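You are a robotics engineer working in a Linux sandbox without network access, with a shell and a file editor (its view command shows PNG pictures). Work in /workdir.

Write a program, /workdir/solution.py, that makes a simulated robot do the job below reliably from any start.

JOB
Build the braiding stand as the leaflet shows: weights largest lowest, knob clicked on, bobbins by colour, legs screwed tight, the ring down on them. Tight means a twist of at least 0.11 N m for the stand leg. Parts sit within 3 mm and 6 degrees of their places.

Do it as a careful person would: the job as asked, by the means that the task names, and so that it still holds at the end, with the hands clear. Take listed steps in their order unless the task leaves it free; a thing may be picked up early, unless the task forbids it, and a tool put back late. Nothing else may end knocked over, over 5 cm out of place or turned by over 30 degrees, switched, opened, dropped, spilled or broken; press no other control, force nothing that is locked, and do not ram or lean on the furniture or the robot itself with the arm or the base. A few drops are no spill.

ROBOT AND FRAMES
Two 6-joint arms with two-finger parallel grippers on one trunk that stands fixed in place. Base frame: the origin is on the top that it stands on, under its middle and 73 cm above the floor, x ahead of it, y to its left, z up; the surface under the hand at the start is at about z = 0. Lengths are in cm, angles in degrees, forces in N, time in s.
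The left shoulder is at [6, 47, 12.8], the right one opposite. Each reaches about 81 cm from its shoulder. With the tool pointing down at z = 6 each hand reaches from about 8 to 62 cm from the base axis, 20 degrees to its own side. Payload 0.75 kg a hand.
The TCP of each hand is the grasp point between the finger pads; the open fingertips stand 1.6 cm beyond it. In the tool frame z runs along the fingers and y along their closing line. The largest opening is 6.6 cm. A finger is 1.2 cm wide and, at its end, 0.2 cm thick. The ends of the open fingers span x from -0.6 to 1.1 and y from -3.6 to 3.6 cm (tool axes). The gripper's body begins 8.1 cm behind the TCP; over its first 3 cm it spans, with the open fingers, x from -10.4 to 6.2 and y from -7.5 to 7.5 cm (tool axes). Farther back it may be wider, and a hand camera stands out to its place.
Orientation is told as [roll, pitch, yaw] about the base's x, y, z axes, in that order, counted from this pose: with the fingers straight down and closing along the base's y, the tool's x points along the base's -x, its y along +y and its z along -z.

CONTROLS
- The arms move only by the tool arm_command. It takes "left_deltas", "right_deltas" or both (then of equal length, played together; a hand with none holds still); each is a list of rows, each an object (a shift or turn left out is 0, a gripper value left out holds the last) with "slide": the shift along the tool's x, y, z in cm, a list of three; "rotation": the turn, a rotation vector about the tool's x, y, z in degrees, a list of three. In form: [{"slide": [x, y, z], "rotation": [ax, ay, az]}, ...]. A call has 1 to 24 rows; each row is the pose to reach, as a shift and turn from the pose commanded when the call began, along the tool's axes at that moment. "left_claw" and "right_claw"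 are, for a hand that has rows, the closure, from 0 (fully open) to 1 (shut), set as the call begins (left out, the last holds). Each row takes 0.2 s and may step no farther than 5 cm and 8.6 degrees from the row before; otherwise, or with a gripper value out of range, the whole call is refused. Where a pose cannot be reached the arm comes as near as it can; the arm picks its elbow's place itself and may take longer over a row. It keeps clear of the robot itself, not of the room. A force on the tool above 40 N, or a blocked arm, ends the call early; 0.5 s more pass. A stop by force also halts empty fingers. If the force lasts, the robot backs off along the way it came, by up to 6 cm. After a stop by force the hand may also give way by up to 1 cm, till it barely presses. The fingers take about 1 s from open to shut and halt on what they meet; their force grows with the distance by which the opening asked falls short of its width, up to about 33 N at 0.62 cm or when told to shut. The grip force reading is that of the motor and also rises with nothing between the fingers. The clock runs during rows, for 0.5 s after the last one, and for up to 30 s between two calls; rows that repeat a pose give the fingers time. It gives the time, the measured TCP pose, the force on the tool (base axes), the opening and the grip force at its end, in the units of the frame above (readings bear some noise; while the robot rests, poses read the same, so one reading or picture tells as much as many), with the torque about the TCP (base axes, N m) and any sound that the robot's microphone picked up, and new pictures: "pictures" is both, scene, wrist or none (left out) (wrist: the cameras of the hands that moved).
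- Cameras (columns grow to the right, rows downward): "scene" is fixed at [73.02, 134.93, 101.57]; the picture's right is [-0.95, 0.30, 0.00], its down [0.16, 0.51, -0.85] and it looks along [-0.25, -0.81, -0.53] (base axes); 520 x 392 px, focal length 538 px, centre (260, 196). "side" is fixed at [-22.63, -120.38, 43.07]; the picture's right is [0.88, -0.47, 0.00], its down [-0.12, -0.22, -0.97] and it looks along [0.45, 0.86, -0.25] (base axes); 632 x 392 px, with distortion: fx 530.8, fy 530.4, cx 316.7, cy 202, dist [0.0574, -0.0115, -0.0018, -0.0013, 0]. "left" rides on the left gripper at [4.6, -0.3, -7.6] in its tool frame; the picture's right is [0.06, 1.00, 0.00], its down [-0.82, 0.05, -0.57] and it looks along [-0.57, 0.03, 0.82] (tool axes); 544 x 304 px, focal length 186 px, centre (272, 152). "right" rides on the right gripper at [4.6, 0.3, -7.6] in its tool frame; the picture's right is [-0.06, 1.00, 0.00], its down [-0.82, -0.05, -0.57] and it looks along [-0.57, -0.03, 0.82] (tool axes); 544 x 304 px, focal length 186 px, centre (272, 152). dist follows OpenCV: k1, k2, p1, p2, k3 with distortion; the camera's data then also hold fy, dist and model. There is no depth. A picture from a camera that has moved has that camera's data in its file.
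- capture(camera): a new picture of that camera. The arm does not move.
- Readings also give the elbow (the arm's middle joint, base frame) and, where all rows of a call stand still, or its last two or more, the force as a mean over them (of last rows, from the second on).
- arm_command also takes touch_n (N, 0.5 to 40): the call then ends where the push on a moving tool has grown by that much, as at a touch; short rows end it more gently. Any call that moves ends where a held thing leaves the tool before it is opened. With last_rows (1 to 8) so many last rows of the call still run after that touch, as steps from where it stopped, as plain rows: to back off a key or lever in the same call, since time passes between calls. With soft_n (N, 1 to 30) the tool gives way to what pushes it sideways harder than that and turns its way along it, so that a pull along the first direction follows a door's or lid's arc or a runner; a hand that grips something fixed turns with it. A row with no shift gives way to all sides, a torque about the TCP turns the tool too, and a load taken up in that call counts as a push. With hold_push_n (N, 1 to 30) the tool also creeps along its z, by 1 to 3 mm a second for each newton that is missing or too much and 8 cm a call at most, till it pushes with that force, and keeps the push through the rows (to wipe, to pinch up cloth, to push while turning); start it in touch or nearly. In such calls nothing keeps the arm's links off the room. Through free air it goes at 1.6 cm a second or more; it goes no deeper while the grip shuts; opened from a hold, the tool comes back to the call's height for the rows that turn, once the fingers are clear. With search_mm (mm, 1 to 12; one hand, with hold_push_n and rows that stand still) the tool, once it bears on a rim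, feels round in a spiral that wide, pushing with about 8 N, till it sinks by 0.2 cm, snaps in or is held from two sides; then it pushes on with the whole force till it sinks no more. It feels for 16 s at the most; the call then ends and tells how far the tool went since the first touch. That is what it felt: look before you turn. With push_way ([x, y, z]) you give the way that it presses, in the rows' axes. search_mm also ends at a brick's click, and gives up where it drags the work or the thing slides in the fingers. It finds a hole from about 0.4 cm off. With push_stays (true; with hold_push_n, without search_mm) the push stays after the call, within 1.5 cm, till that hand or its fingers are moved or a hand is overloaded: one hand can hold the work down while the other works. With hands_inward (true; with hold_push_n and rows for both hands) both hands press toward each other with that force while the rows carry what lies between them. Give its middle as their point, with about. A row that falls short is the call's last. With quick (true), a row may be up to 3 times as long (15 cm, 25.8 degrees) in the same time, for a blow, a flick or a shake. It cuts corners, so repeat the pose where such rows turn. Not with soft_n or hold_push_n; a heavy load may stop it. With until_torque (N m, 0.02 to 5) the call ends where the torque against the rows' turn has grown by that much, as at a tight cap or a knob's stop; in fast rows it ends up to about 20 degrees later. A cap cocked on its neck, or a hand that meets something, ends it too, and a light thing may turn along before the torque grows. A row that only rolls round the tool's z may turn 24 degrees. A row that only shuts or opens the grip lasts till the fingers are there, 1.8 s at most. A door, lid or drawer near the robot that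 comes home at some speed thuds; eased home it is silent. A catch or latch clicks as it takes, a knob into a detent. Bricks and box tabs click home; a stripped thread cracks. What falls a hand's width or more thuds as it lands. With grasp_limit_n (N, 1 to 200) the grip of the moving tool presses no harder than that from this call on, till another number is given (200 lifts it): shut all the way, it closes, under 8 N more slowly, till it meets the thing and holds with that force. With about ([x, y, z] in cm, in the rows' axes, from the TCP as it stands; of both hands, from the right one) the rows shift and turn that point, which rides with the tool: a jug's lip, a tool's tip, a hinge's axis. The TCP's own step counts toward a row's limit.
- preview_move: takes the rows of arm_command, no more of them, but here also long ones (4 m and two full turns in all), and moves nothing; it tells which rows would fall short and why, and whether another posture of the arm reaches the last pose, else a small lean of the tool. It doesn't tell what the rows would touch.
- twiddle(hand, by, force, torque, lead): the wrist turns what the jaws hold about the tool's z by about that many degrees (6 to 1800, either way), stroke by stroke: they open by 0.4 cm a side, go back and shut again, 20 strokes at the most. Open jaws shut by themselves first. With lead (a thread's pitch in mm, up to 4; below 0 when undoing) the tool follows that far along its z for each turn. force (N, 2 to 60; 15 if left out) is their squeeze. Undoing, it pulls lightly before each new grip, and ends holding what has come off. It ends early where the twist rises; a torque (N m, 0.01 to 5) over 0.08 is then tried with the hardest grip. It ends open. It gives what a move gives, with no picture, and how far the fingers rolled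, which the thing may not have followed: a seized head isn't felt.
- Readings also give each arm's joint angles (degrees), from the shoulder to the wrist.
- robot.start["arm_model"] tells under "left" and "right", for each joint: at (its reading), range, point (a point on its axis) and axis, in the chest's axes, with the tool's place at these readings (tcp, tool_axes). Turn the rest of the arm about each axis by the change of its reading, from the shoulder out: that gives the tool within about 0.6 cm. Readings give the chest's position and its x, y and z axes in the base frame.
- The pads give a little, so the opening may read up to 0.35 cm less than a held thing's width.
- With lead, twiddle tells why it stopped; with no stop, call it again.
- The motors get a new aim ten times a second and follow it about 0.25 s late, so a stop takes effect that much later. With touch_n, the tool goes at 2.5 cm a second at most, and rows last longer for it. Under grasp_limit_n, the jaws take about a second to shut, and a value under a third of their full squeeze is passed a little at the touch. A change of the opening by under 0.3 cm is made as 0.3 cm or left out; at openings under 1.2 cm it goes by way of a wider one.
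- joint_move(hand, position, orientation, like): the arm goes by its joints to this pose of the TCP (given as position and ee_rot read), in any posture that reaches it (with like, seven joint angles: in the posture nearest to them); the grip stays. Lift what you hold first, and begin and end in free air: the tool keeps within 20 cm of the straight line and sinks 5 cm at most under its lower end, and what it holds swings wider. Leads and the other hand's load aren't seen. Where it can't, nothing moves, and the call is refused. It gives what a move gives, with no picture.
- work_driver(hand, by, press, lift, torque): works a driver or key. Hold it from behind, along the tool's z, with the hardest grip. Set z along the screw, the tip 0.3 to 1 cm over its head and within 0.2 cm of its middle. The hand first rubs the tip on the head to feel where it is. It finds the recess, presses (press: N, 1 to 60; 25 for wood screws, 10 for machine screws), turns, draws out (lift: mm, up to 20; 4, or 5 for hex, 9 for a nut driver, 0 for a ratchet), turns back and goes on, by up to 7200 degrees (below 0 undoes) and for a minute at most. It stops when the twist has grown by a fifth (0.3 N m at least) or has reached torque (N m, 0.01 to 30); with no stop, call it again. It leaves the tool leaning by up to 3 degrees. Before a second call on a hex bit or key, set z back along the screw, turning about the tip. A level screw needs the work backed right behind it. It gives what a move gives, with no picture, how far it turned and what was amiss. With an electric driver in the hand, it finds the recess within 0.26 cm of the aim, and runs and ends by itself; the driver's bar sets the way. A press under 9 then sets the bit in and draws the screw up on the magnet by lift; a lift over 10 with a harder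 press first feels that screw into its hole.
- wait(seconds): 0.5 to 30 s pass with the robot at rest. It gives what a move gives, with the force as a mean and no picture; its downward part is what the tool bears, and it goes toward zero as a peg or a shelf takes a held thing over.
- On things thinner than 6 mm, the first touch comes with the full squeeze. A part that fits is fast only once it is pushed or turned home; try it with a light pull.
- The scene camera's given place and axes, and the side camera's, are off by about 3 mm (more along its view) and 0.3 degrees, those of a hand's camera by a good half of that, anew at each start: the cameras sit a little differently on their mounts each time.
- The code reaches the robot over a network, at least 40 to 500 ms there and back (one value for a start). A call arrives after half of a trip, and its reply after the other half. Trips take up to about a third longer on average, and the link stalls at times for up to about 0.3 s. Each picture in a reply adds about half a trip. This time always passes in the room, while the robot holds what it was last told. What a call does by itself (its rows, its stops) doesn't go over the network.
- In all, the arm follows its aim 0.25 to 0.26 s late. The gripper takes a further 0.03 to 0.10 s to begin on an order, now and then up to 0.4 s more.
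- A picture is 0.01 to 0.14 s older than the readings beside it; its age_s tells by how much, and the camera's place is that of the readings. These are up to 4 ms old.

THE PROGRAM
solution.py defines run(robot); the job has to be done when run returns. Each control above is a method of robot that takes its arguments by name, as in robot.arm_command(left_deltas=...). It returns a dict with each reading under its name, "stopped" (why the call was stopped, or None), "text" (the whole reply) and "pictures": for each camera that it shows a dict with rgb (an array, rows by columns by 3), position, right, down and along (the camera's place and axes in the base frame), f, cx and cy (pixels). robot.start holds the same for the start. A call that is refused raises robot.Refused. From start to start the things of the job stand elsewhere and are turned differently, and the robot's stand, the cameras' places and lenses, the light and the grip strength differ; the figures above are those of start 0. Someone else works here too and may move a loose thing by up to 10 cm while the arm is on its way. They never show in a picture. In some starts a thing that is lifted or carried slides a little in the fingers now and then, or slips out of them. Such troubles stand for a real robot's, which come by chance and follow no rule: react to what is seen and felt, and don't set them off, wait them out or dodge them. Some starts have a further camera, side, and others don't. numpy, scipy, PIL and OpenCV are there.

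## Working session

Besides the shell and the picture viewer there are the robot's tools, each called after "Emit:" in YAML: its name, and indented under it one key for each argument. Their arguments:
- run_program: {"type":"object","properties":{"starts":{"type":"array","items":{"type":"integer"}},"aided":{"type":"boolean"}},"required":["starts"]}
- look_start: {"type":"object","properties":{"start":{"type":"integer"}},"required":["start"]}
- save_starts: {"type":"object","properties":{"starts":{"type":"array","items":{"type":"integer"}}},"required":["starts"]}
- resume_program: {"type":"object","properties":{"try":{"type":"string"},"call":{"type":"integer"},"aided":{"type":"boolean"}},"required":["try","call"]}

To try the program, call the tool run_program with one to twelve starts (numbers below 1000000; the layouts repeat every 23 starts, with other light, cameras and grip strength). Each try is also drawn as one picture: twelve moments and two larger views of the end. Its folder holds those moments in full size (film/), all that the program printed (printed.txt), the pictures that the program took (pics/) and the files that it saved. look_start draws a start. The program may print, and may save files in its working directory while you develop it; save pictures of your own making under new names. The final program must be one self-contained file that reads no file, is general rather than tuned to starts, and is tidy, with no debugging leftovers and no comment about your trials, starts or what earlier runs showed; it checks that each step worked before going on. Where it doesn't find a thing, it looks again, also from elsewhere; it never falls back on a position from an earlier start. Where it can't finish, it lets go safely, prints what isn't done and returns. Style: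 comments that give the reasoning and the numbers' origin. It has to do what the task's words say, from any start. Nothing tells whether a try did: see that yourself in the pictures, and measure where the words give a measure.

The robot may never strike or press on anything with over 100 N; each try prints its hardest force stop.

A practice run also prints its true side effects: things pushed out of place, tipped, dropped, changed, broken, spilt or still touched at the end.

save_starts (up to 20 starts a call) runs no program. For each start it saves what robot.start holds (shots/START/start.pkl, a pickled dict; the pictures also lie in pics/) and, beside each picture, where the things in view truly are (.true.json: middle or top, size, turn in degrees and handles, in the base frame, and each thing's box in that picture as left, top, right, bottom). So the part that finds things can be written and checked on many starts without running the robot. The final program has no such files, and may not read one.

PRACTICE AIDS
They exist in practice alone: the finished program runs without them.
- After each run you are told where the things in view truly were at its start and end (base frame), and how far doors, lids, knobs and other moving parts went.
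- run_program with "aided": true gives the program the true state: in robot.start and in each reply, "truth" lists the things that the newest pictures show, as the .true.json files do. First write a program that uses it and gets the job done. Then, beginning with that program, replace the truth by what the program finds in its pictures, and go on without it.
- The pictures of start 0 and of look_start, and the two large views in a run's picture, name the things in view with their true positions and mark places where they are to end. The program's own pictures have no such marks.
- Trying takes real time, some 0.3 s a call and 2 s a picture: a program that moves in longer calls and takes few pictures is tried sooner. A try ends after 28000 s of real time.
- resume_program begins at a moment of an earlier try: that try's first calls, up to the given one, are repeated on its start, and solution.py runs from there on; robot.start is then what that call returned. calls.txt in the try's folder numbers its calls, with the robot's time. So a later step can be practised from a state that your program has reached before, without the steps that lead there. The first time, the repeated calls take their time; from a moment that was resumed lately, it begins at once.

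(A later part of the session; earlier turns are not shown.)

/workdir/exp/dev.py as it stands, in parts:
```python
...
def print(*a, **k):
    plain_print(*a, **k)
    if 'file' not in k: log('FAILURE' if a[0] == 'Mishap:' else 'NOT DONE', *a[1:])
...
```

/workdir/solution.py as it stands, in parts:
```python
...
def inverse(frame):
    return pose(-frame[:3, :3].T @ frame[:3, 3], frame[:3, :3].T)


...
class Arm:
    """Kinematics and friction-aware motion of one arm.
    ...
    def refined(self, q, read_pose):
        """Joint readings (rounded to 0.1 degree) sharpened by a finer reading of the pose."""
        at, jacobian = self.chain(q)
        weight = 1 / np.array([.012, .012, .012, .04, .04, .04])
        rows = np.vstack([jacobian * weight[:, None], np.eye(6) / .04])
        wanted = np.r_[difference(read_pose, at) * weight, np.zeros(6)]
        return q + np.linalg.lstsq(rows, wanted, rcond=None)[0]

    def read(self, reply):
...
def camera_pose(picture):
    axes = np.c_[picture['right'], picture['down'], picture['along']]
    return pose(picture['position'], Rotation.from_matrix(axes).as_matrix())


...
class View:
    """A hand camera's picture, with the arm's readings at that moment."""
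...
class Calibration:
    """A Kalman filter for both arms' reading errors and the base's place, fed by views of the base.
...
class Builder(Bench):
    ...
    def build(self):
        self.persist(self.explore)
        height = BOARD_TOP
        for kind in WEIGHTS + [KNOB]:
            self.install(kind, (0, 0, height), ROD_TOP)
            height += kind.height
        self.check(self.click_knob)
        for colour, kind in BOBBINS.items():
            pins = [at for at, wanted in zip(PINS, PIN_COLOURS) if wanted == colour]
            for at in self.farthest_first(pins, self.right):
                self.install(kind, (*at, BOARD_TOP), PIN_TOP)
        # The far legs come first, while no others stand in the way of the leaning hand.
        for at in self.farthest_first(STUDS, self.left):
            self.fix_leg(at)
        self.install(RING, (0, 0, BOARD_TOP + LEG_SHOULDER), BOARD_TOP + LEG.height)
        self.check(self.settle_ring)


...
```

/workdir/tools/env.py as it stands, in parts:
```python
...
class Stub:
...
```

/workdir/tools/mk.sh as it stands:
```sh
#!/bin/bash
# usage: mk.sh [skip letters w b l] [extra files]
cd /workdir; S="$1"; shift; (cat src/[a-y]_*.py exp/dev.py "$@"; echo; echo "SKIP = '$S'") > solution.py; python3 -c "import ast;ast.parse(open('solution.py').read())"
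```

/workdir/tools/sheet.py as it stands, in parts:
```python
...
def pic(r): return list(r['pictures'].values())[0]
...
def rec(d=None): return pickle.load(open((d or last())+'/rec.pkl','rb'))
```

Emit:
run_program:
  starts: [182,183,184,185,186,187,188,189,190,191,225,227]

```text
start 182: the program ran to its end; ended at 1596 s after 804 calls; force stops 0; side effects: none; picture: runs/044_start182/film.png
truly, at the start (base frame, cm): braiding stand base middle [24.4, -1.3, 4.1], turned 7.0 degrees; largest counterweight middle [28.1, -45.6, 0.6], turned 88.0 degrees; large counterweight middle [39.4, -46.4, 0.6], turned 158.0 degrees; small counterweight middle [54.0, -39.8, 0.6], turned -139.0 degrees; smallest counterweight middle [46.5, -12.5, 0.6], turned -87.0 degrees; braiding bobbin middle [35.6, -18.6, 1.8], turned -173.0 degrees; braiding bobbin middle [24.8, -37.6, 1.8], turned 20.0 degrees; braiding bobbin middle [14.5, -19.1, 1.8], turned 32.0 degrees; braiding bobbin middle [45.4, -21.2, 1.8], turned -89.0 degrees; braiding bobbin middle [36.2, -31.5, 1.8], turned -109.0 degrees; braiding bobbin middle [29.1, -26.9, 1.8], turned 106.0 degrees; braiding bobbin middle [7.4, -29.7, 1.8], turned 23.0 degrees; braiding bobbin middle [28.4, -20.4, 1.8], turned -94.0 degrees; top ring middle [37.6, 29.5, 0.8], turned -55.0 degrees; weight knob middle [48.2, -34.4, 1.1], turned -102.0 degrees; stand leg middle [7.7, 30.7, 8.7], turned -51.0 degrees
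truly, at the end (base frame, cm): braiding stand base middle [24.2, -1.7, 4.1], turned 7.0 degrees; largest counterweight middle [24.2, -1.6, 2.8], turned 154.0 degrees; large counterweight middle [24.2, -1.6, 4.0], turned -120.0 degrees; small counterweight middle [24.2, -1.7, 5.2], turned 53.0 degrees; smallest counterweight middle [24.2, -1.7, 6.4], turned -78.0 degrees; braiding bobbin middle [26.1, 7.8, 4.0], turned 180.0 degrees; braiding bobbin middle [22.3, -11.2, 4.0], turned 28.0 degrees; braiding bobbin middle [28.4, -10.4, 4.0], turned 10.0 degrees; braiding bobbin middle [19.9, 7.0, 4.0], turned -45.0 degrees; braiding bobbin middle [33.7, -3.5, 4.0], turned -72.0 degrees; braiding bobbin middle [14.6, 0.2, 4.0], turned 135.0 degrees; braiding bobbin middle [15.5, -5.9, 4.0], turned 47.0 degrees; braiding bobbin middle [32.9, 2.6, 4.0], turned -100.0 degrees; top ring middle [24.2, -1.8, 16.0], turned -83.0 degrees; weight knob middle [24.2, -1.7, 8.2], turned -19.0 degrees; stand leg middle [28.7, -5.1, 9.5], turned -87.0 degrees

start 183: the program ran to its end; ended at 1528 s after 903 calls; force stops 0; side effects: none; picture: runs/044_start183/film.png
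truly, at the start (base frame, cm): braiding stand base middle [34.0, -1.0, 4.1], turned -90.0 degrees; largest counterweight middle [42.9, -37.3, 0.6], turned 45.0 degrees; large counterweight middle [5.4, -15.7, 0.6], turned 160.0 degrees; small counterweight middle [12.9, -19.7, 0.6], turned 38.0 degrees; smallest counterweight middle [11.5, -4.6, 0.6], turned -26.0 degrees; braiding bobbin middle [30.9, -26.2, 1.8], turned -97.0 degrees; braiding bobbin middle [16.5, -32.8, 1.8], turned -64.0 degrees; braiding bobbin middle [18.0, -5.0, 1.8], turned -59.0 degrees; braiding bobbin middle [32.4, -31.5, 1.8], turned -175.0 degrees; braiding bobbin middle [28.4, -39.9, 1.8], turned -57.0 degrees; braiding bobbin middle [28.5, -19.4, 1.8], turned -73.0 degrees; braiding bobbin middle [22.9, -27.5, 1.8], turned -98.0 degrees; braiding bobbin middle [42.6, -17.3, 1.8], turned 115.0 degrees; top ring middle [46.9, 26.6, 0.8], turned -50.0 degrees; weight knob middle [40.6, -23.8, 1.1], turned 56.0 degrees; stand leg middle [16.9, 32.2, 8.7], turned -80.0 degrees
truly, at the end (base frame, cm): braiding stand base middle [33.6, -1.8, 4.1], turned -91.0 degrees; largest counterweight middle [33.6, -1.8, 2.8], turned 119.0 degrees; large counterweight middle [33.6, -1.7, 4.0], turned 153.0 degrees; small counterweight middle [33.6, -1.8, 5.2], turned 22.0 degrees; smallest counterweight middle [33.6, -1.8, 6.4], turned 76.0 degrees; braiding bobbin middle [42.6, -5.1, 4.0], turned -112.0 degrees; braiding bobbin middle [24.4, 1.6, 4.0], turned -54.0 degrees; braiding bobbin middle [42.9, 1.1, 4.0], turned -69.0 degrees; braiding bobbin middle [24.3, -4.6, 4.0], turned 168.0 degrees; braiding bobbin middle [30.2, -10.8, 4.0], turned -37.0 degrees; braiding bobbin middle [36.8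, 7.3, 4.0], turned -61.0 degrees; braiding bobbin middle [30.7, 7.5, 4.0], turned -85.0 degrees; braiding bobbin middle [36.4, -11.0, 4.0], turned 111.0 degrees; top ring middle [33.6, -1.7, 16.0], turned -1.0 degrees; weight knob middle [33.6, -1.8, 8.2], turned 70.0 degrees; stand leg middle [37.5, -5.9, 9.5], turned -107.0 degrees
Mishap: the right arm was stopped: stopped in row 5 (right hand): the held thing left the tool; the commanded pose is now the measured one
Mishap: the right arm was stopped: stopped in row 5 (right hand): the held thing left the tool; the commanded pose is now the measured one

start 184: the program ran to its end; ended at 1591 s after 863 calls; force stops 0; side effects: none; picture: runs/044_start184/film.png
truly, at the start (base frame, cm): braiding stand base middle [36.2, -2.0, 4.1], turned -83.0 degrees; largest counterweight middle [44.3, -38.5, 0.6], turned -36.0 degrees; large counterweight middle [53.6, -28.7, 0.6], turned -22.0 degrees; small counterweight middle [25.0, -34.1, 0.6], turned -127.0 degrees; smallest counterweight middle [31.5, -47.4, 0.6], turned 113.0 degrees; braiding bobbin middle [42.1, -19.8, 1.8], turned -119.0 degrees; braiding bobbin middle [23.2, -46.2, 1.8], turned -7.0 degrees; braiding bobbin middle [11.7, -11.2, 1.8], turned 109.0 degrees; braiding bobbin middle [35.5, -34.9, 1.8], turned -150.0 degrees; braiding bobbin middle [25.9, -40.5, 1.8], turned 104.0 degrees; braiding bobbin middle [13.2, -22.5, 1.8], turned -109.0 degrees; braiding bobbin middle [23.3, -25.1, 1.8], turned 32.0 degrees; braiding bobbin middle [34.1, -19.7, 1.8], turned -63.0 degrees; top ring middle [39.9, 26.7, 0.8], turned -68.0 degrees; weight knob middle [47.3, -27.9, 1.1], turned -88.0 degrees; stand leg middle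 [19.1, 31.9, 8.7], turned -105.0 degrees
truly, at the end (base frame, cm): braiding stand base middle [35.2, -2.8, 4.1], turned -83.0 degrees; largest counterweight middle [35.2, -2.8, 2.8], turned 46.0 degrees; large counterweight middle [35.2, -2.8, 4.0], turned -29.0 degrees; small counterweight middle [35.2, -2.8, 5.2], turned -149.0 degrees; smallest counterweight middle [35.2, -2.7, 6.4], turned 164.0 degrees; braiding bobbin middle [44.6, -4.7, 4.0], turned -92.0 degrees; braiding bobbin middle [25.6, -0.9, 4.0], turned 89.0 degrees; braiding bobbin middle [43.9, 1.5, 4.0], turned 150.0 degrees; braiding bobbin middle [26.4, -7.0, 4.0], turned -128.0 degrees; braiding bobbin middle [37.1, 6.8, 4.0], turned 98.0 degrees; braiding bobbin middle [33.2, -12.3, 4.0], turned -158.0 degrees; braiding bobbin middle [39.4, -11.5, 4.0], turned 30.0 degrees; braiding bobbin middle [30.9, 6.0, 4.0], turned -45.0 degrees; top ring middle [35.2, -2.7, 16.0], turned -83.0 degrees; weight knob middle [35.2, -2.8, 8.2], turned -36.0 degrees; stand leg middle [39.7, -6.2, 9.5], turned -114.0 degrees

start 185: the program ran to its end; ended at 1344 s after 806 calls; force stops 0; side effects: none; picture: runs/044_start185/film.png
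truly, at the start (base frame, cm): braiding stand base middle [32.8, -0.6, 4.1], turned -93.0 degrees; largest counterweight middle [44.3, -42.6, 0.6], turned -160.0 degrees; large counterweight middle [13.1, -27.7, 0.6], turned 27.0 degrees; small counterweight middle [38.5, -19.0, 0.6], turned 79.0 degrees; smallest counterweight middle [47.3, -31.1, 0.6], turned 140.0 degrees; braiding bobbin middle [41.9, -26.9, 1.8], turned -81.0 degrees; braiding bobbin middle [25.3, -43.6, 1.8], turned 114.0 degrees; braiding bobbin middle [25.7, -18.6, 1.8], turned -17.0 degrees; braiding bobbin middle [34.3, -31.7, 1.8], turned -115.0 degrees; braiding bobbin middle [32.3, -38.0, 1.8], turned 38.0 degrees; braiding bobbin middle [16.1, -21.1, 1.8], turned -99.0 degrees; braiding bobbin middle [27.2, -26.5, 1.8], turned -75.0 degrees; braiding bobbin middle [31.8, -20.1, 1.8], turned 72.0 degrees; top ring middle [37.0, 28.4, 0.8], turned -105.0 degrees; weight knob middle [59.1, -32.8, 1.1], turned 48.0 degrees; stand leg middle [20.6, 35.6, 8.7], turned -100.0 degrees
truly, at the end (base frame, cm): braiding stand base middle [32.4, -0.6, 4.1], turned -93.0 degrees; largest counterweight middle [32.5, -0.5, 2.8], turned -87.0 degrees; large counterweight middle [32.4, -0.6, 4.0], turned 26.0 degrees; small counterweight middle [32.4, -0.6, 5.2], turned 106.0 degrees; smallest counterweight middle [32.4, -0.6, 6.4], turned -146.0 degrees; braiding bobbin middle [41.5, -4.2, 4.0], turned -54.0 degrees; braiding bobbin middle [23.4, 2.9, 4.0], turned 126.0 degrees; braiding bobbin middle [23.1, -3.3, 4.0], turned 50.0 degrees; braiding bobbin middle [41.8, 2.0, 4.0], turned -116.0 degrees; braiding bobbin middle [35.9, 8.5, 4.0], turned 79.0 degrees; braiding bobbin middle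 [28.9, -9.6, 4.0], turned -143.0 degrees; braiding bobbin middle [29.8, 8.8, 4.0], turned -41.0 degrees; braiding bobbin middle [35.1, -9.9, 4.0], turned 81.0 degrees; top ring middle [32.5, -0.6, 16.0], turned -93.0 degrees; weight knob middle [32.4, -0.6, 8.2], turned -46.0 degrees; stand leg middle [36.2, -4.8, 9.5], turned -115.0 degrees

start 186: the program ran to its end; ended at 1753 s after 951 calls; force stops 0; side effects: none; picture: runs/044_start186/film.png
truly, at the start (base frame, cm): braiding stand base middle [35.1, -2.4, 4.1], turned 92.0 degrees; largest counterweight middle [5.1, -30.7, 0.6], turned -91.0 degrees; large counterweight middle [51.9, -34.9, 0.6], turned 3.0 degrees; small counterweight middle [15.4, -25.4, 0.6], turned 128.0 degrees; smallest counterweight middle [12.2, -13.6, 0.6], turned -14.0 degrees; braiding bobbin middle [30.5, -25.5, 1.8], turned -58.0 degrees; braiding bobbin middle [25.4, -43.0, 1.8], turned 108.0 degrees; braiding bobbin middle [18.7, -17.0, 1.8], turned -61.0 degrees; braiding bobbin middle [42.1, -33.0, 1.8], turned -110.0 degrees; braiding bobbin middle [36.7, -41.9, 1.8], turned -129.0 degrees; braiding bobbin middle [36.5, -31.7, 1.8], turned 5.0 degrees; braiding bobbin middle [24.3, -35.0, 1.8], turned -55.0 degrees; braiding bobbin middle [31.2, -18.8, 1.8], turned -81.0 degrees; top ring middle [39.7, 24.7, 0.8], turned -92.0 degrees; weight knob middle [43.4, -27.7, 1.1], turned -95.0 degrees; stand leg middle [23.4, 30.7, 8.7], turned -115.0 degrees
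truly, at the end (base frame, cm): braiding stand base middle [34.7, -2.7, 4.1], turned 91.0 degrees; largest counterweight middle [34.7, -2.7, 2.8], turned -121.0 degrees; large counterweight middle [34.7, -2.7, 4.0], turned 63.0 degrees; small counterweight middle [34.8, -2.7, 5.2], turned 130.0 degrees; smallest counterweight middle [34.8, -2.7, 6.4], turned -13.0 degrees; braiding bobbin middle [43.9, -5.6, 4.0], turned -45.0 degrees; braiding bobbin middle [25.4, 0.2, 4.0], turned 128.0 degrees; braiding bobbin middle [43.9, 0.6, 4.0], turned -66.0 degrees; braiding bobbin middle [25.6, -6.0, 4.0], turned -35.0 degrees; braiding bobbin middle [37.6, 6.5, 4.0], turned -81.0 degrees; braiding bobbin middle [31.8, -12.0, 4.0], turned 10.0 degrees; braiding bobbin middle [31.4, 6.4, 4.0], turned -20.0 degrees; braiding bobbin middle [38.0, -11.8, 4.0], turned -111.0 degrees; top ring middle [34.8, -2.7, 16.0], turned -179.0 degrees; weight knob middle [34.7, -2.7, 8.2], turned -110.0 degrees; stand leg middle [38.8, -6.6, 9.5], turned -118.0 degrees

start 187: the program ran to its end; ended at 1494 s after 864 calls; force stops 0; side effects: none; picture: runs/044_start187/film.png
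truly, at the start (base frame, cm): braiding stand base middle [30.7, -0.1, 4.1], turned -92.0 degrees; largest counterweight middle [53.1, -26.5, 0.6], turned 79.0 degrees; large counterweight middle [40.8, -18.6, 0.6], turned -25.0 degrees; small counterweight middle [24.0, -47.4, 0.6], turned -61.0 degrees; smallest counterweight middle [54.5, -44.7, 0.6], turned -135.0 degrees; braiding bobbin middle [28.6, -24.5, 1.8], turned 42.0 degrees; braiding bobbin middle [11.2, -28.7, 1.8], turned 137.0 degrees; braiding bobbin middle [12.3, -17.8, 1.8], turned 100.0 degrees; braiding bobbin middle [29.7, -33.2, 1.8], turned -112.0 degrees; braiding bobbin middle [36.7, -44.1, 1.8], turned -70.0 degrees; braiding bobbin middle [20.9, -17.0, 1.8], turned 34.0 degrees; braiding bobbin middle [19.8, -24.1, 1.8], turned 137.0 degrees; braiding bobbin middle [31.1, -16.6, 1.8], turned 35.0 degrees; top ring middle [40.8, 25.9, 0.8], turned -70.0 degrees; weight knob middle [34.9, -30.2, 1.1], turned -19.0 degrees; stand leg middle [24.1, 34.9, 8.7], turned -109.0 degrees
truly, at the end (base frame, cm): braiding stand base middle [30.5, -0.4, 4.1], turned -92.0 degrees; largest counterweight middle [30.5, -0.4, 2.8], turned 74.0 degrees; large counterweight middle [30.5, -0.4, 4.0], turned 1.0 degrees; small counterweight middle [30.5, -0.4, 5.2], turned 116.0 degrees; smallest counterweight middle [30.5, -0.4, 6.4], turned -77.0 degrees; braiding bobbin middle [39.6, -3.8, 4.0], turned 54.0 degrees; braiding bobbin middle [21.5, 3.0, 4.0], turned 126.0 degrees; braiding bobbin middle [39.8, 2.4, 4.0], turned 128.0 degrees; braiding bobbin middle [21.3, -3.2, 4.0], turned -72.0 degrees; braiding bobbin middle [27.2, -9.5, 4.0], turned -39.0 degrees; braiding bobbin middle [33.9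, 8.6, 4.0], turned 91.0 degrees; braiding bobbin middle [33.3, -9.7, 4.0], turned 127.0 degrees; braiding bobbin middle [27.7, 8.9, 4.0], turned 49.0 degrees; top ring middle [30.5, -0.4, 16.0], turned -92.0 degrees; weight knob middle [30.5, -0.4, 8.2], turned 13.0 degrees; stand leg middle [34.4, -4.5, 9.5], turned -91.0 degrees

start 188: the program ran to its end; ended at 1459 s after 872 calls; force stops 0; side effects: none; picture: runs/044_start188/film.png
truly, at the start (base frame, cm): braiding stand base middle [32.5, 4.8, 4.1], turned -92.0 degrees; largest counterweight middle [49.0, -22.3, 0.6], turned -76.0 degrees; large counterweight middle [37.7, -22.1, 0.6], turned -8.0 degrees; small counterweight middle [33.9, -28.8, 0.6], turned -128.0 degrees; smallest counterweight middle [20.5, -27.6, 0.6], turned -175.0 degrees; braiding bobbin middle [34.0, -15.8, 1.8], turned -63.0 degrees; braiding bobbin middle [12.2, -26.2, 1.8], turned 0.0 degrees; braiding bobbin middle [16.5, -10.4, 1.8], turned -153.0 degrees; braiding bobbin middle [29.0, -21.4, 1.8], turned -89.0 degrees; braiding bobbin middle [38.8, -38.2, 1.8], turned 120.0 degrees; braiding bobbin middle [13.9, -19.2, 1.8], turned -71.0 degrees; braiding bobbin middle [29.3, -39.7, 1.8], turned -56.0 degrees; braiding bobbin middle [22.7, -16.8, 1.8], turned -81.0 degrees; top ring middle [31.7, 28.5, 0.8], turned -89.0 degrees; weight knob middle [56.1, -20.9, 1.1], turned -65.0 degrees; stand leg middle [11.3, 28.2, 8.7], turned -79.0 degrees
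truly, at the end (base frame, cm): braiding stand base middle [32.5, 4.7, 4.1], turned -91.0 degrees; largest counterweight middle [32.5, 4.7, 2.8], turned -78.0 degrees; large counterweight middle [32.6, 4.7, 4.0], turned -9.0 degrees; small counterweight middle [32.5, 4.7, 5.2], turned -100.0 degrees; smallest counterweight middle [32.5, 4.7, 6.4], turned 168.0 degrees; braiding bobbin middle [23.3, 8.0, 4.0], turned -24.0 degrees; braiding bobbin middle [41.6, 1.4, 4.0], turned -7.0 degrees; braiding bobbin middle [41.8, 7.6, 4.0], turned -114.0 degrees; braiding bobbin middle [23.3, 1.7, 4.0], turned -61.0 degrees; braiding bobbin middle [29.2, -4.5, 4.0], turned 141.0 degrees; braiding bobbin middle [35.9, 13.8, 4.0], turned 13.0 degrees; braiding bobbin middle [35.4, -4.6, 4.0], turned -8.0 degrees; braiding bobbin middle [29.7, 13.9, 4.0], turned -87.0 degrees; top ring middle [32.5, 4.6, 16.0], turned -91.0 degrees; weight knob middle [32.5, 4.7, 8.2], turned -36.0 degrees; stand leg middle [36.4, 0.6, 9.5], turned -82.0 degrees
Mishap: the base is not where it was

start 189: the program ran to its end; ended at 1847 s after 952 calls; force stops 0; side effects: none; picture: runs/044_start189/film.png
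truly, at the start (base frame, cm): braiding stand base middle [20.4, 8.6, 4.1], turned -3.0 degrees; largest counterweight middle [8.8, -16.9, 0.6], turned -161.0 degrees; large counterweight middle [40.7, 6.6, 0.6], turned -98.0 degrees; small counterweight middle [11.1, -30.9, 0.6], turned -91.0 degrees; smallest counterweight middle [62.9, -17.0, 0.6], turned 141.0 degrees; braiding bobbin middle [39.4, -7.4, 1.8], turned -91.0 degrees; braiding bobbin middle [34.2, -25.9, 1.8], turned 74.0 degrees; braiding bobbin middle [26.1, -11.6, 1.8], turned -111.0 degrees; braiding bobbin middle [46.7, -17.1, 1.8], turned -78.0 degrees; braiding bobbin middle [41.5, -25.0, 1.8], turned 179.0 degrees; braiding bobbin middle [19.3, -9.9, 1.8], turned -149.0 degrees; braiding bobbin middle [32.0, -15.3, 1.8], turned 160.0 degrees; braiding bobbin middle [33.1, -7.6, 1.8], turned -98.0 degrees; top ring middle [36.0, 32.9, 0.8], turned -82.0 degrees; weight knob middle [41.9, -16.8, 1.1], turned -86.0 degrees; stand leg middle [21.2, 41.8, 8.7], turned -94.0 degrees
truly, at the end (base frame, cm): braiding stand base middle [20.2, 8.4, 4.1], turned -1.0 degrees; largest counterweight middle [20.2, 8.3, 2.8], turned -160.0 degrees; large counterweight middle [20.1, 8.4, 4.0], turned -128.0 degrees; small counterweight middle [20.1, 8.4, 5.2], turned 149.0 degrees; smallest counterweight middle [20.1, 8.4, 6.4], turned 132.0 degrees; braiding bobbin middle [23.4, 17.6, 4.0], turned 170.0 degrees; braiding bobbin middle [17.0, -0.8, 4.0], turned 75.0 degrees; braiding bobbin middle [17.2, 17.6, 4.0], turned -68.0 degrees; braiding bobbin middle [23.2, -0.9, 4.0], turned -69.0 degrees; braiding bobbin middle [29.3, 5.2, 4.0], turned -128.0 degrees; braiding bobbin middle [11.0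, 11.6, 4.0], turned -143.0 degrees; braiding bobbin middle [10.9, 5.4, 4.0], turned -128.0 degrees; braiding bobbin middle [29.4, 11.4, 4.0], turned -97.0 degrees; top ring middle [36.0, 32.9, 0.8], turned -82.0 degrees; weight knob middle [20.2, 8.4, 8.2], turned -11.0 degrees; stand leg middle [16.2, 12.4, 9.5], turned -168.0 degrees
Not done: the ring was not found within reach
Not mounted: ring

start 190: the program ran to its end; ended at 1435 s after 816 calls; force stops 0; side effects: none; picture: runs/044_start190/film.png
truly, at the start (base frame, cm): braiding stand base middle [34.0, -1.0, 4.1], turned -90.0 degrees; largest counterweight middle [40.3, -45.5, 0.6], turned 36.0 degrees; large counterweight middle [39.6, -20.9, 0.6], turned -101.0 degrees; small counterweight middle [8.1, -7.7, 0.6], turned -25.0 degrees; smallest counterweight middle [40.1, -28.5, 0.6], turned 21.0 degrees; braiding bobbin middle [28.4, -26.3, 1.8], turned 11.0 degrees; braiding bobbin middle [15.0, -31.9, 1.8], turned 100.0 degrees; braiding bobbin middle [15.7, -8.5, 1.8], turned 86.0 degrees; braiding bobbin middle [38.7, -38.3, 1.8], turned 98.0 degrees; braiding bobbin middle [24.7, -42.5, 1.8], turned 60.0 degrees; braiding bobbin middle [19.7, -17.6, 1.8], turned 4.0 degrees; braiding bobbin middle [22.3, -30.0, 1.8], turned 67.0 degrees; braiding bobbin middle [26.4, -17.6, 1.8], turned 149.0 degrees; top ring middle [40.5, 24.4, 0.8], turned -75.0 degrees; weight knob middle [52.3, -33.6, 1.1], turned 116.0 degrees; stand leg middle [20.6, 37.6, 8.7], turned -74.0 degrees
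truly, at the end (base frame, cm): braiding stand base middle [33.8, -1.1, 4.1], turned -90.0 degrees; largest counterweight middle [33.8, -1.1, 2.8], turned 48.0 degrees; large counterweight middle [33.8, -1.0, 4.0], turned -70.0 degrees; small counterweight middle [33.8, -1.1, 5.2], turned -55.0 degrees; smallest counterweight middle [33.8, -1.1, 6.4], turned 49.0 degrees; braiding bobbin middle [43.0, -4.2, 4.0], turned 39.0 degrees; braiding bobbin middle [24.6, 2.0, 4.0], turned 100.0 degrees; braiding bobbin middle [43.0, 2.0, 4.0], turned 113.0 degrees; braiding bobbin middle [24.6, -4.2, 4.0], turned 157.0 degrees; braiding bobbin middle [30.7, -10.3, 4.0], turned 52.0 degrees; braiding bobbin middle [36.9, 8.2, 4.0], turned 68.0 degrees; braiding bobbin middle [30.8, 8.1, 4.0], turned 82.0 degrees; braiding bobbin middle [36.9, -10.3, 4.0], turned 156.0 degrees; top ring middle [33.8, -1.1, 16.0], turned -180.0 degrees; weight knob middle [33.8, -1.1, 8.2], turned 164.0 degrees; stand leg middle [37.8, -5.1, 9.5], turned -98.0 degrees

start 191: the program ran to its end; ended at 1499 s after 819 calls; force stops 0; side effects: none; picture: runs/044_start191/film.png
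truly, at the start (base frame, cm): braiding stand base middle [27.4, -1.3, 4.1], turned -94.0 degrees; largest counterweight middle [40.1, -42.1, 0.6], turned 117.0 degrees; large counterweight middle [17.5, -19.1, 0.6], turned 176.0 degrees; small counterweight middle [44.3, -19.3, 0.6], turned 150.0 degrees; smallest counterweight middle [56.3, -27.2, 0.6], turned -14.0 degrees; braiding bobbin middle [43.0, -26.4, 1.8], turned -74.0 degrees; braiding bobbin middle [26.6, -33.9, 1.8], turned -12.0 degrees; braiding bobbin middle [25.8, -18.7, 1.8], turned 94.0 degrees; braiding bobbin middle [35.1, -25.0, 1.8], turned -83.0 degrees; braiding bobbin middle [42.2, -32.5, 1.8], turned -64.0 degrees; braiding bobbin middle [11.2, -24.9, 1.8], turned 20.0 degrees; braiding bobbin middle [17.8, -30.4, 1.8], turned 29.0 degrees; braiding bobbin middle [33.7, -18.1, 1.8], turned -87.0 degrees; top ring middle [40.2, 26.5, 0.8], turned -89.0 degrees; weight knob middle [50.9, -35.9, 1.1], turned -98.0 degrees; stand leg middle [23.6, 32.6, 8.7], turned -119.0 degrees
truly, at the end (base frame, cm): braiding stand base middle [26.7, -2.1, 4.1], turned -93.0 degrees; largest counterweight middle [26.8, -2.1, 2.8], turned -171.0 degrees; large counterweight middle [26.7, -2.1, 4.0], turned -155.0 degrees; small counterweight middle [26.7, -2.0, 5.2], turned 175.0 degrees; braiding bobbin middle [17.8, 1.5, 4.0], turned -48.0 degrees; braiding bobbin middle [35.7, -5.7, 4.0], turned 17.0 degrees; braiding bobbin middle [36.0, 0.5, 4.0], turned 89.0 degrees; braiding bobbin middle [17.4, -4.6, 4.0], turned 4.0 degrees; braiding bobbin middle [23.1, -11.1, 4.0], turned -68.0 degrees; braiding bobbin middle [30.3, 6.9, 4.0], turned 30.0 degrees; braiding bobbin middle [24.2, 7.3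, 4.0], turned 49.0 degrees; braiding bobbin middle [29.3, -11.4, 4.0], turned -101.0 degrees; top ring middle [26.8, -2.1, 16.0], turned -94.0 degrees; weight knob middle [26.7, -2.1, 8.2], turned -40.0 degrees; stand leg middle [30.5, -6.3, 9.5], turned -87.0 degrees; stand leg middle [22.5, -5.9, 9.5], turned -141.0 degrees

start 225: the program ran to its end; ended at 1541 s after 841 calls; force stops 0; side effects: none; picture: runs/044_start225/film.png
truly, at the start (base frame, cm): braiding stand base middle [27.8, -1.8, 4.1], turned 89.0 degrees; largest counterweight middle [46.2, -48.2, 0.6], turned -165.0 degrees; large counterweight middle [53.6, -33.1, 0.6], turned 147.0 degrees; small counterweight middle [15.6, -34.1, 0.6], turned 124.0 degrees; smallest counterweight middle [47.4, -24.5, 0.6], turned 44.0 degrees; braiding bobbin middle [42.2, -18.9, 1.8], turned -103.0 degrees; braiding bobbin middle [19.0, -41.2, 1.8], turned -87.0 degrees; braiding bobbin middle [17.5, -19.0, 1.8], turned 112.0 degrees; braiding bobbin middle [37.3, -34.3, 1.8], turned 117.0 degrees; braiding bobbin middle [26.2, -43.3, 1.8], turned -18.0 degrees; braiding bobbin middle [26.7, -20.7, 1.8], turned 11.0 degrees; braiding bobbin middle [29.4, -32.7, 1.8], turned 4.0 degrees; braiding bobbin middle [45.6, -8.1, 1.8], turned 167.0 degrees; top ring middle [36.7, 23.9, 0.8], turned -64.0 degrees; weight knob middle [60.5, -27.0, 1.1], turned 160.0 degrees; stand leg middle [15.9, 33.8, 8.7], turned -80.0 degrees
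truly, at the end (base frame, cm): braiding stand base middle [27.5, -2.3, 4.1], turned 91.0 degrees; largest counterweight middle [27.5, -2.3, 2.8], turned -135.0 degrees; large counterweight middle [27.5, -2.3, 4.0], turned -151.0 degrees; small counterweight middle [27.5, -2.3, 5.2], turned 155.0 degrees; smallest counterweight middle [27.5, -2.3, 6.4], turned 112.0 degrees; braiding bobbin middle [36.7, -5.3, 4.0], turned -97.0 degrees; braiding bobbin middle [18.2, 0.7, 4.0], turned 22.0 degrees; braiding bobbin middle [18.3, -5.5, 4.0], turned 109.0 degrees; braiding bobbin middle [36.6, 0.9, 4.0], turned 164.0 degrees; braiding bobbin middle [24.5, -11.5, 4.0], turned -17.0 degrees; braiding bobbin middle [30.5, 6.9, 4.0], turned 45.0 degrees; braiding bobbin middle [24.3, 6.9, 4.0], turned 54.0 degrees; braiding bobbin middle [30.7, -11.5, 4.0], turned 174.0 degrees; top ring middle [27.5, -2.3, 16.0], turned -180.0 degrees; weight knob middle [27.5, -2.3, 8.2], turned -80.0 degrees; stand leg middle [31.5, -6.3, 9.5], turned -133.0 degrees

start 227: the program ran to its end; ended at 1568 s after 845 calls; force stops 0; side effects: none; picture: runs/044_start227/film.png
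truly, at the start (base frame, cm): braiding stand base middle [33.4, -2.1, 4.1], turned -93.0 degrees; largest counterweight middle [45.3, -25.5, 0.6], turned -155.0 degrees; large counterweight middle [40.6, -43.9, 0.6], turned 169.0 degrees; small counterweight middle [59.7, -38.5, 0.6], turned 4.0 degrees; smallest counterweight middle [26.4, -36.7, 0.6], turned 99.0 degrees; braiding bobbin middle [41.1, -18.2, 1.8], turned -75.0 degrees; braiding bobbin middle [20.3, -45.0, 1.8], turned 109.0 degrees; braiding bobbin middle [17.1, -10.0, 1.8], turned -91.0 degrees; braiding bobbin middle [30.5, -26.4, 1.8], turned 122.0 degrees; braiding bobbin middle [37.0, -37.7, 1.8], turned -19.0 degrees; braiding bobbin middle [13.8, -23.9, 1.8], turned 178.0 degrees; braiding bobbin middle [5.5, -28.1, 1.8], turned -29.0 degrees; braiding bobbin middle [35.1, -18.9, 1.8], turned -14.0 degrees; top ring middle [37.0, 25.7, 0.8], turned -41.0 degrees; weight knob middle [43.4, -38.1, 1.1], turned -87.0 degrees; stand leg middle [11.1, 32.4, 8.7], turned -69.0 degrees
truly, at the end (base frame, cm): braiding stand base middle [33.0, -2.5, 4.1], turned -92.0 degrees; largest counterweight middle [33.0, -2.5, 2.8], turned -50.0 degrees; large counterweight middle [33.0, -2.5, 4.0], turned -90.0 degrees; small counterweight middle [33.1, -2.5, 5.2], turned -86.0 degrees; smallest counterweight middle [33.0, -2.5, 6.4], turned 131.0 degrees; braiding bobbin middle [42.1, -5.8, 4.0], turned -54.0 degrees; braiding bobbin middle [23.9, 0.9, 4.0], turned -26.0 degrees; braiding bobbin middle [42.3, 0.4, 4.0], turned -114.0 degrees; braiding bobbin middle [23.8, -5.4, 4.0], turned 167.0 degrees; braiding bobbin middle [29.7, -11.6, 4.0], turned -18.0 degrees; braiding bobbin middle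 [36.3, 6.6, 4.0], turned 163.0 degrees; braiding bobbin middle [35.8, -11.8, 4.0], turned -69.0 degrees; braiding bobbin middle [30.2, 6.8, 4.0], turned -11.0 degrees; top ring middle [33.0, -2.6, 16.0], turned -92.0 degrees; weight knob middle [33.0, -2.5, 8.2], turned -43.0 degrees; stand leg middle [28.9, -6.4, 9.5], turned -24.0 degrees
Mishap: the right arm fell short of a pose
```

```bash
cd /workdir; ls runs/044_start189/pics | grep png | tr '\n' ' ' | tail -c 2200; cat runs/044_start189/pics/$(ls runs/044_start189/pics | grep json | sed -n 8p)
```

```text
g 064_right.png 067_right.png 069_right.png 072_right.png 074_right.png 076_right.png 079_right.png 081_right.png 083_right.png 086_right.png 1001_right.png 1003_right.png 1005_right.png 1007_right.png 1009_right.png 1011_right.png 1013_right.png 1015_right.png 1017_right.png 101_right.png 103_right.png 119_right.png 128_left.png 142_left.png 144_left.png 154_left.png 164_right.png 176_right.png 179_right.png 194_right.png 202_right.png 215_right.png 217_right.png 232_left.png 241_left.png 243_left.png 257_left.png 265_right.png 276_right.png 278_right.png 302_left.png 312_left.png 315_left.png 327_left.png 335_right.png 347_right.png 349_right.png 360_right.png 370_left.png 384_left.png 386_left.png 395_left.png 404_right.png 414_right.png 416_right.png 425_right.png 434_left.png 445_left.png 447_left.png 457_left.png 465_right.png 475_right.png 477_right.png 488_right.png 498_left.png 509_left.png 512_left.png 523_left.png 530_right.png 541_right.png 543_right.png 554_right.png 563_left.png 574_left.png 576_left.png 586_left.png 595_left.png 605_left.png 614_left.png 625_left.png 640_left.png 649_left.png 651_left.png 661_left.png 671_right.png 680_right.png 691_right.png 700_right.png 718_left.png 727_left.png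 729_left.png 741_left.png 749_left.png 759_left.png 768_left.png 777_left.png 794_left.png 803_left.png 805_left.png 814_left.png 823_left.png 832_left.png 841_left.png 850_left.png 859_left.png 875_left.png 877_left.png 880_left.png 882_left.png 884_left.png 886_left.png 888_left.png 890_left.png 892_left.png 894_left.png 896_left.png 898_left.png 901_left.png 903_left.png 905_left.png 907_left.png 909_left.png 911_left.png 913_left.png 915_left.png 918_left.png 920_left.png 923_left.png 925_left.png 927_left.png 929_left.png 931_left.png 933_left.png 935_left.png 937_left.png 941_right.png 943_right.png 945_right.png 947_right.png 949_right.png 951_right.png 953_right.png 955_right.png 957_right.png 959_right.png 961_right.png 963_right.png 967_left.png 969_left.png 972_left.png 974_left.png 976_left.png 978_left.png 980_left.png 982_left.png 984_left.png 986_left.png 989_right.png 991_right.png 993_right.png 995_right.png 997_right.png 999_right.png {"position": [21.63, 28.39, 41.63], "right": [-0.0664, 0.9974, 0.0291], "down": [0.7887, 0.0345, 0.6139], "along": [0.6112, 0.0638, -0.7889], "f": 185.7, "cx": 272.0, "cy": 152.0, "age_s": 0.033}
```

```bash
cd /workdir && ls runs/044_start189/pics | grep png | head -14 | tr '\n' ' '; python3 - <<'E'
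import cv2,numpy as np,glob
d='runs/044_start189/pics/'
f=sorted(glob.glob(d+'*left.png'),key=lambda p:int(p.split('/')[-1].split('_')[0]))
n=lambda p:int(p.split('/')[-1].split('_')[0])
sel=f[2:5]+[p for p in f if 874<n(p)<890][:6]
ims=[]
for p in sel:
    im=cv2.imread(p); cv2.putText(im,p.split('/')[-1],(4,296),0,.5,(0,255,255),1); ims.append(im)
cv2.imwrite('view/a.png',np.vstack([np.hstack(ims[i:i+3]) for i in range(0,9,3)]))
E
```

```text
000_left.png 000_right.png 000_scene.png 000_side.png 004_left.png 006_left.png 009_left.png 011_left.png 014_left.png 016_left.png 019_left.png 021_left.png 024_left.png 026_left.png 
```

View /workdir/view/a.png

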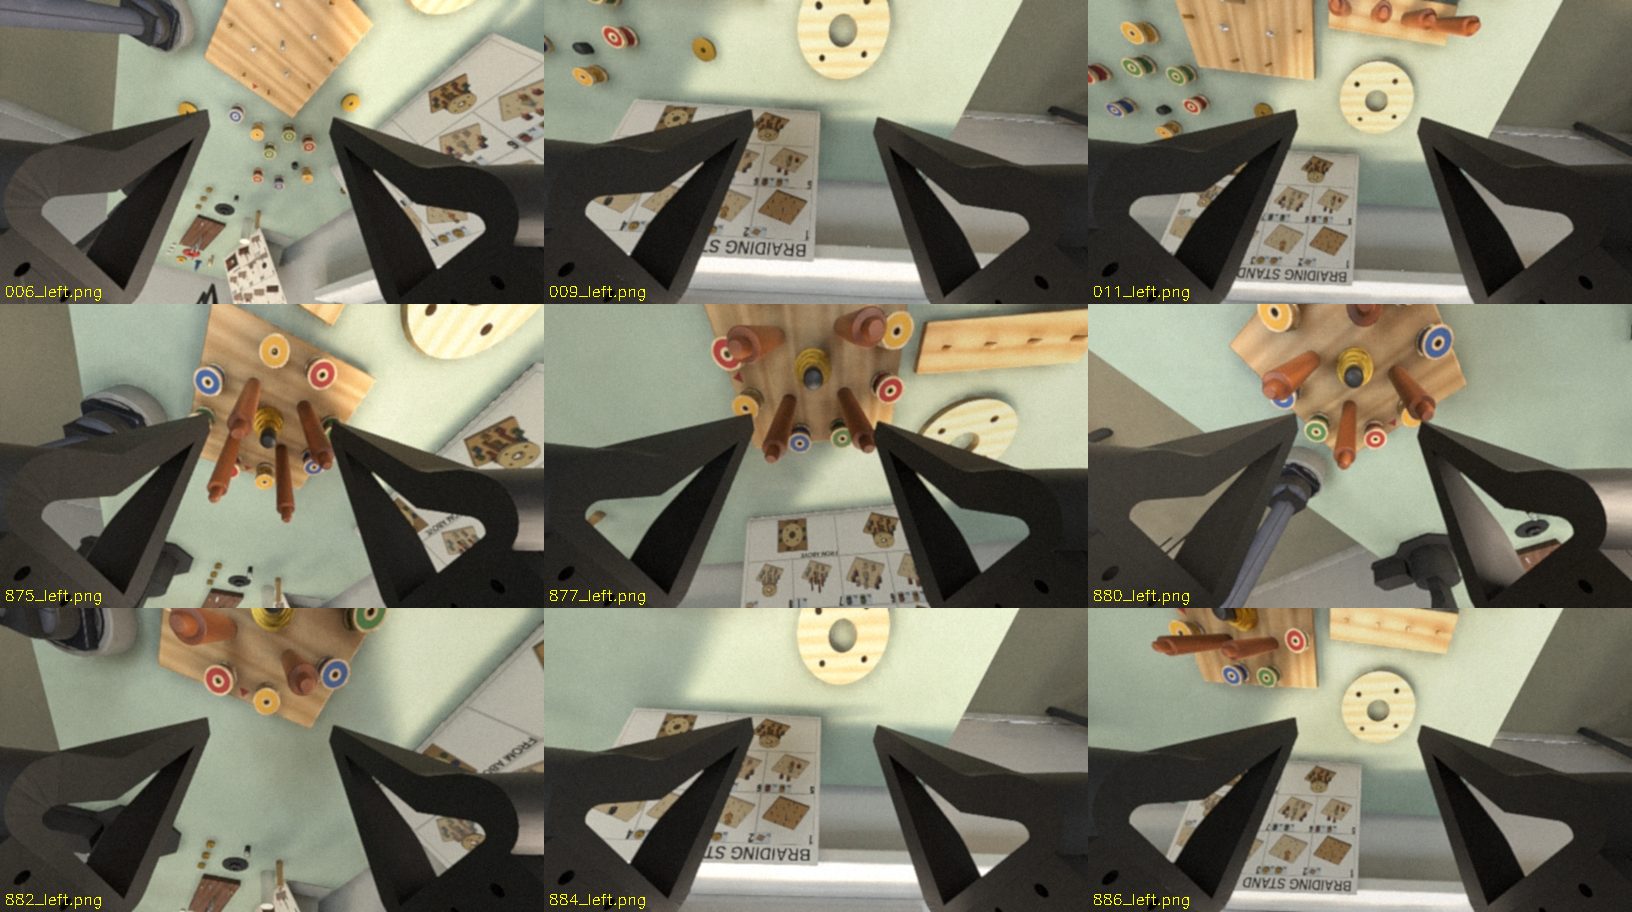

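```bash
cd /workdir && tools/mk.sh 'wbl' && sed -i 's/^        self.check(self.click_knob)/        pass/' solution.py
```

```text
(no output)
```

Emit:
run_program:
  starts: [189]

```text
start 189: the program ran to its end; ended at 124 s after 67 calls; force stops 0; side effects: none; picture: runs/045_start189/film.png
truly, at the start (base frame, cm): braiding stand base middle [20.4, 8.6, 4.1], turned -3.0 degrees; largest counterweight middle [8.8, -16.9, 0.6], turned -161.0 degrees; large counterweight middle [40.7, 6.6, 0.6], turned -98.0 degrees; small counterweight middle [11.1, -30.9, 0.6], turned -91.0 degrees; smallest counterweight middle [62.9, -17.0, 0.6], turned 141.0 degrees; braiding bobbin middle [39.4, -7.4, 1.8], turned -91.0 degrees; braiding bobbin middle [34.2, -25.9, 1.8], turned 74.0 degrees; braiding bobbin middle [26.1, -11.6, 1.8], turned -111.0 degrees; braiding bobbin middle [46.7, -17.1, 1.8], turned -78.0 degrees; braiding bobbin middle [41.5, -25.0, 1.8], turned 179.0 degrees; braiding bobbin middle [19.3, -9.9, 1.8], turned -149.0 degrees; braiding bobbin middle [32.0, -15.3, 1.8], turned 160.0 degrees; braiding bobbin middle [33.1, -7.6, 1.8], turned -98.0 degrees; top ring middle [36.0, 32.9, 0.8], turned -82.0 degrees; weight knob middle [41.9, -16.8, 1.1], turned -86.0 degrees; stand leg middle [21.2, 41.8, 8.7], turned -94.0 degrees
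truly, at the end (base frame, cm): braiding stand base middle [20.4, 8.6, 4.1], turned -3.0 degrees; largest counterweight middle [8.8, -16.9, 0.6], turned -161.0 degrees; large counterweight middle [40.7, 6.6, 0.6], turned -98.0 degrees; small counterweight middle [11.1, -30.9, 0.6], turned -91.0 degrees; smallest counterweight middle [62.9, -17.0, 0.6], turned 141.0 degrees; braiding bobbin middle [39.4, -7.4, 1.8], turned -91.0 degrees; braiding bobbin middle [34.2, -25.9, 1.8], turned 74.0 degrees; braiding bobbin middle [26.1, -11.6, 1.8], turned -111.0 degrees; braiding bobbin middle [46.7, -17.1, 1.8], turned -78.0 degrees; braiding bobbin middle [41.5, -25.0, 1.8], turned 179.0 degrees; braiding bobbin middle [19.3, -9.9, 1.8], turned -149.0 degrees; braiding bobbin middle [32.0, -15.3, 1.8], turned 160.0 degrees; braiding bobbin middle [33.1, -7.6, 1.8], turned -98.0 degrees; top ring middle [36.0, 32.9, 0.8], turned -82.0 degrees; weight knob middle [41.9, -16.8, 1.1], turned -86.0 degrees; stand leg middle [21.2, 41.8, 8.7], turned -94.0 degrees
```

```bash
cd /workdir && cp final_043.py solution.py; cut -c1-700 runs/045_start189/log.txt | grep -v route; cat > tools/ex.py <<'E'
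exec(open('/workdir/tools/env.py').read())
import pickle,os
def explored(d):
    """survey views of a dev run with the calibration as at the end of explore: (left views, right views, C)"""
    r=rec(d); arms={k:Arm(Stub(r['start']),k) for k in ('left','right')}; C=Calibration([arms['left'],arms['right']])
    end=min(int(f.split('/')[-1][1:5]) for f in glob.glob(d+'/s*_world.jpg')); vs=[]
    for i,(n,kw,rp) in enumerate(r['calls'][:end]):
        if n=='capture':
            a=arms[kw['camera']]; p=dict(pic(rp)); p['rgb']=cv2.imdecode(p['rgb'],1)
            a.q=a.refined(a.q,camera_pose(p)@inverse(a.mount)); v=View(p,a); v.i=i+1; vs.append(v)
        elif 'left_position' in rp:
            for a in arms.values(): a.read(rp)
    return r,vs,C
E
grep -n "def show_world" -A3 exp/dev.py | head; python3 - <<'E'
exec(open('/workdir/tools/ex.py').read())
r,vs,C=explored('runs/045_start189'); print([(v.i,v.arm.side) for v in vs], list(r['states']))
E
```

```text
   3 board [22.5  9.   0. ] 0.54
   5 board [23.   8.5  0. ] 0.69
   5   base 0.95 240 [-0.37 -0.47 -0.33 -0.54  0.49  3.46]
  19   base 0.96 347 [-0.09  0.15 -0.07 -0.31  0.08  0.54]
  21   base 0.92 380 [-0.06  0.12 -0.05 -0.02  0.01  0.04]
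  23   base 0.93 347 [ 0.1   0.12  0.02 -0.03 -0.09  0.02]
  26   base 0.91 417 [-0.04  0.02  0.01 -0.21 -0.01 -0.03]
  28   base 0.86 395 [ 0.01 -0.16  0.13  0.08  0.14  0.23]
  31 board [18.  6.  0.] 0.75
  31   base 0.91 260 [ 0.84 -1.53 -1.32  2.6   3.56  2.23]
  33   base 0.93 354 [ 0.12 -0.02  0.13  0.07  0.03 -0.13]
  35   base 0.91 385 [ 0.19  0.03 -0.    0.11 -0.16 -0.16]
  37   base 0.78 325 [ 0.27 -0.04 -0.06 -0.07 -0.12 -0.1 ]
  40   base 0.93 334 [ 0.05  0.05 -0.   -0.17  0.07  0.03]
  42   base 0.83 398 [ 0.    0.12  0.09  0.09 -0.16 -0.61]
  42 triangle [ 0.19 -0.02 -0.02 -0.01]
  66 world [('leg', [21.0, 36.5, 1.4], 0.9), ('leg', [20.5, 31.0, 1.4], 0.89), ('leg', [21.0, 41.5, 1.4], 0.89), ('leg', [20.5, 25.5, 1.4], 0.88), ('largest weight', [9.5, -17.4, 0.1], 0.94), ('small weight', [11.9, -31.5, 0.1], 0.92), ('yellow bobbin', [26.7, -11.9, -0.0], 0.89), ('large weight', [40.9, 6.2, -0.0], 0.88), ('green bobbin', [33.5, -7.7, 0.1], 0.88), ('blue bobbin', [42.3, -25.1, 0.0], 0.88), ('yellow bobbin', [47.2, -17.1, -0.1], 0.88), ('red bobbin', [34.9, -26.1, 0.1], 0.86), ('green bobbin', [32.7, -15.5, 0.0], 0.86), ('yellow bobbin', [13.4, -32.2, -0.1], 0.85), ('knob', [42.5, -16.9, -0.0], 0.85), ('blue bobbin', [19.7, -10.1, 0.0], 0.85), ('red bobbin', [39.8, -7.5, 0.0
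  67 DONE
  67 real 46 cpu 17
37:def show_world(b):
38-    if not LOG: return
39-    o = np.full((800, 560, 3), 255, np.uint8); f = lambda p: (int(60 + p[0] * 6), int(370 - p[1] * 6))
40-    for x, y, r, t in sorted(b.obstacles().tolist(), key=lambda c: c[3]):
[(3, 'left'), (5, 'left'), (7, 'left'), (9, 'left'), (11, 'left'), (13, 'left'), (15, 'left'), (17, 'left'), (19, 'left'), (21, 'left'), (23, 'left'), (26, 'left'), (28, 'left'), (31, 'right'), (33, 'right'), (35, 'right'), (37, 'right'), (40, 'right'), (42, 'right'), (44, 'right'), (46, 'right'), (48, 'right'), (50, 'right'), (52, 'right'), (54, 'right'), (56, 'right'), (58, 'right'), (60, 'right'), (62, 'right'), (64, 'right'), (66, 'right')] []
```

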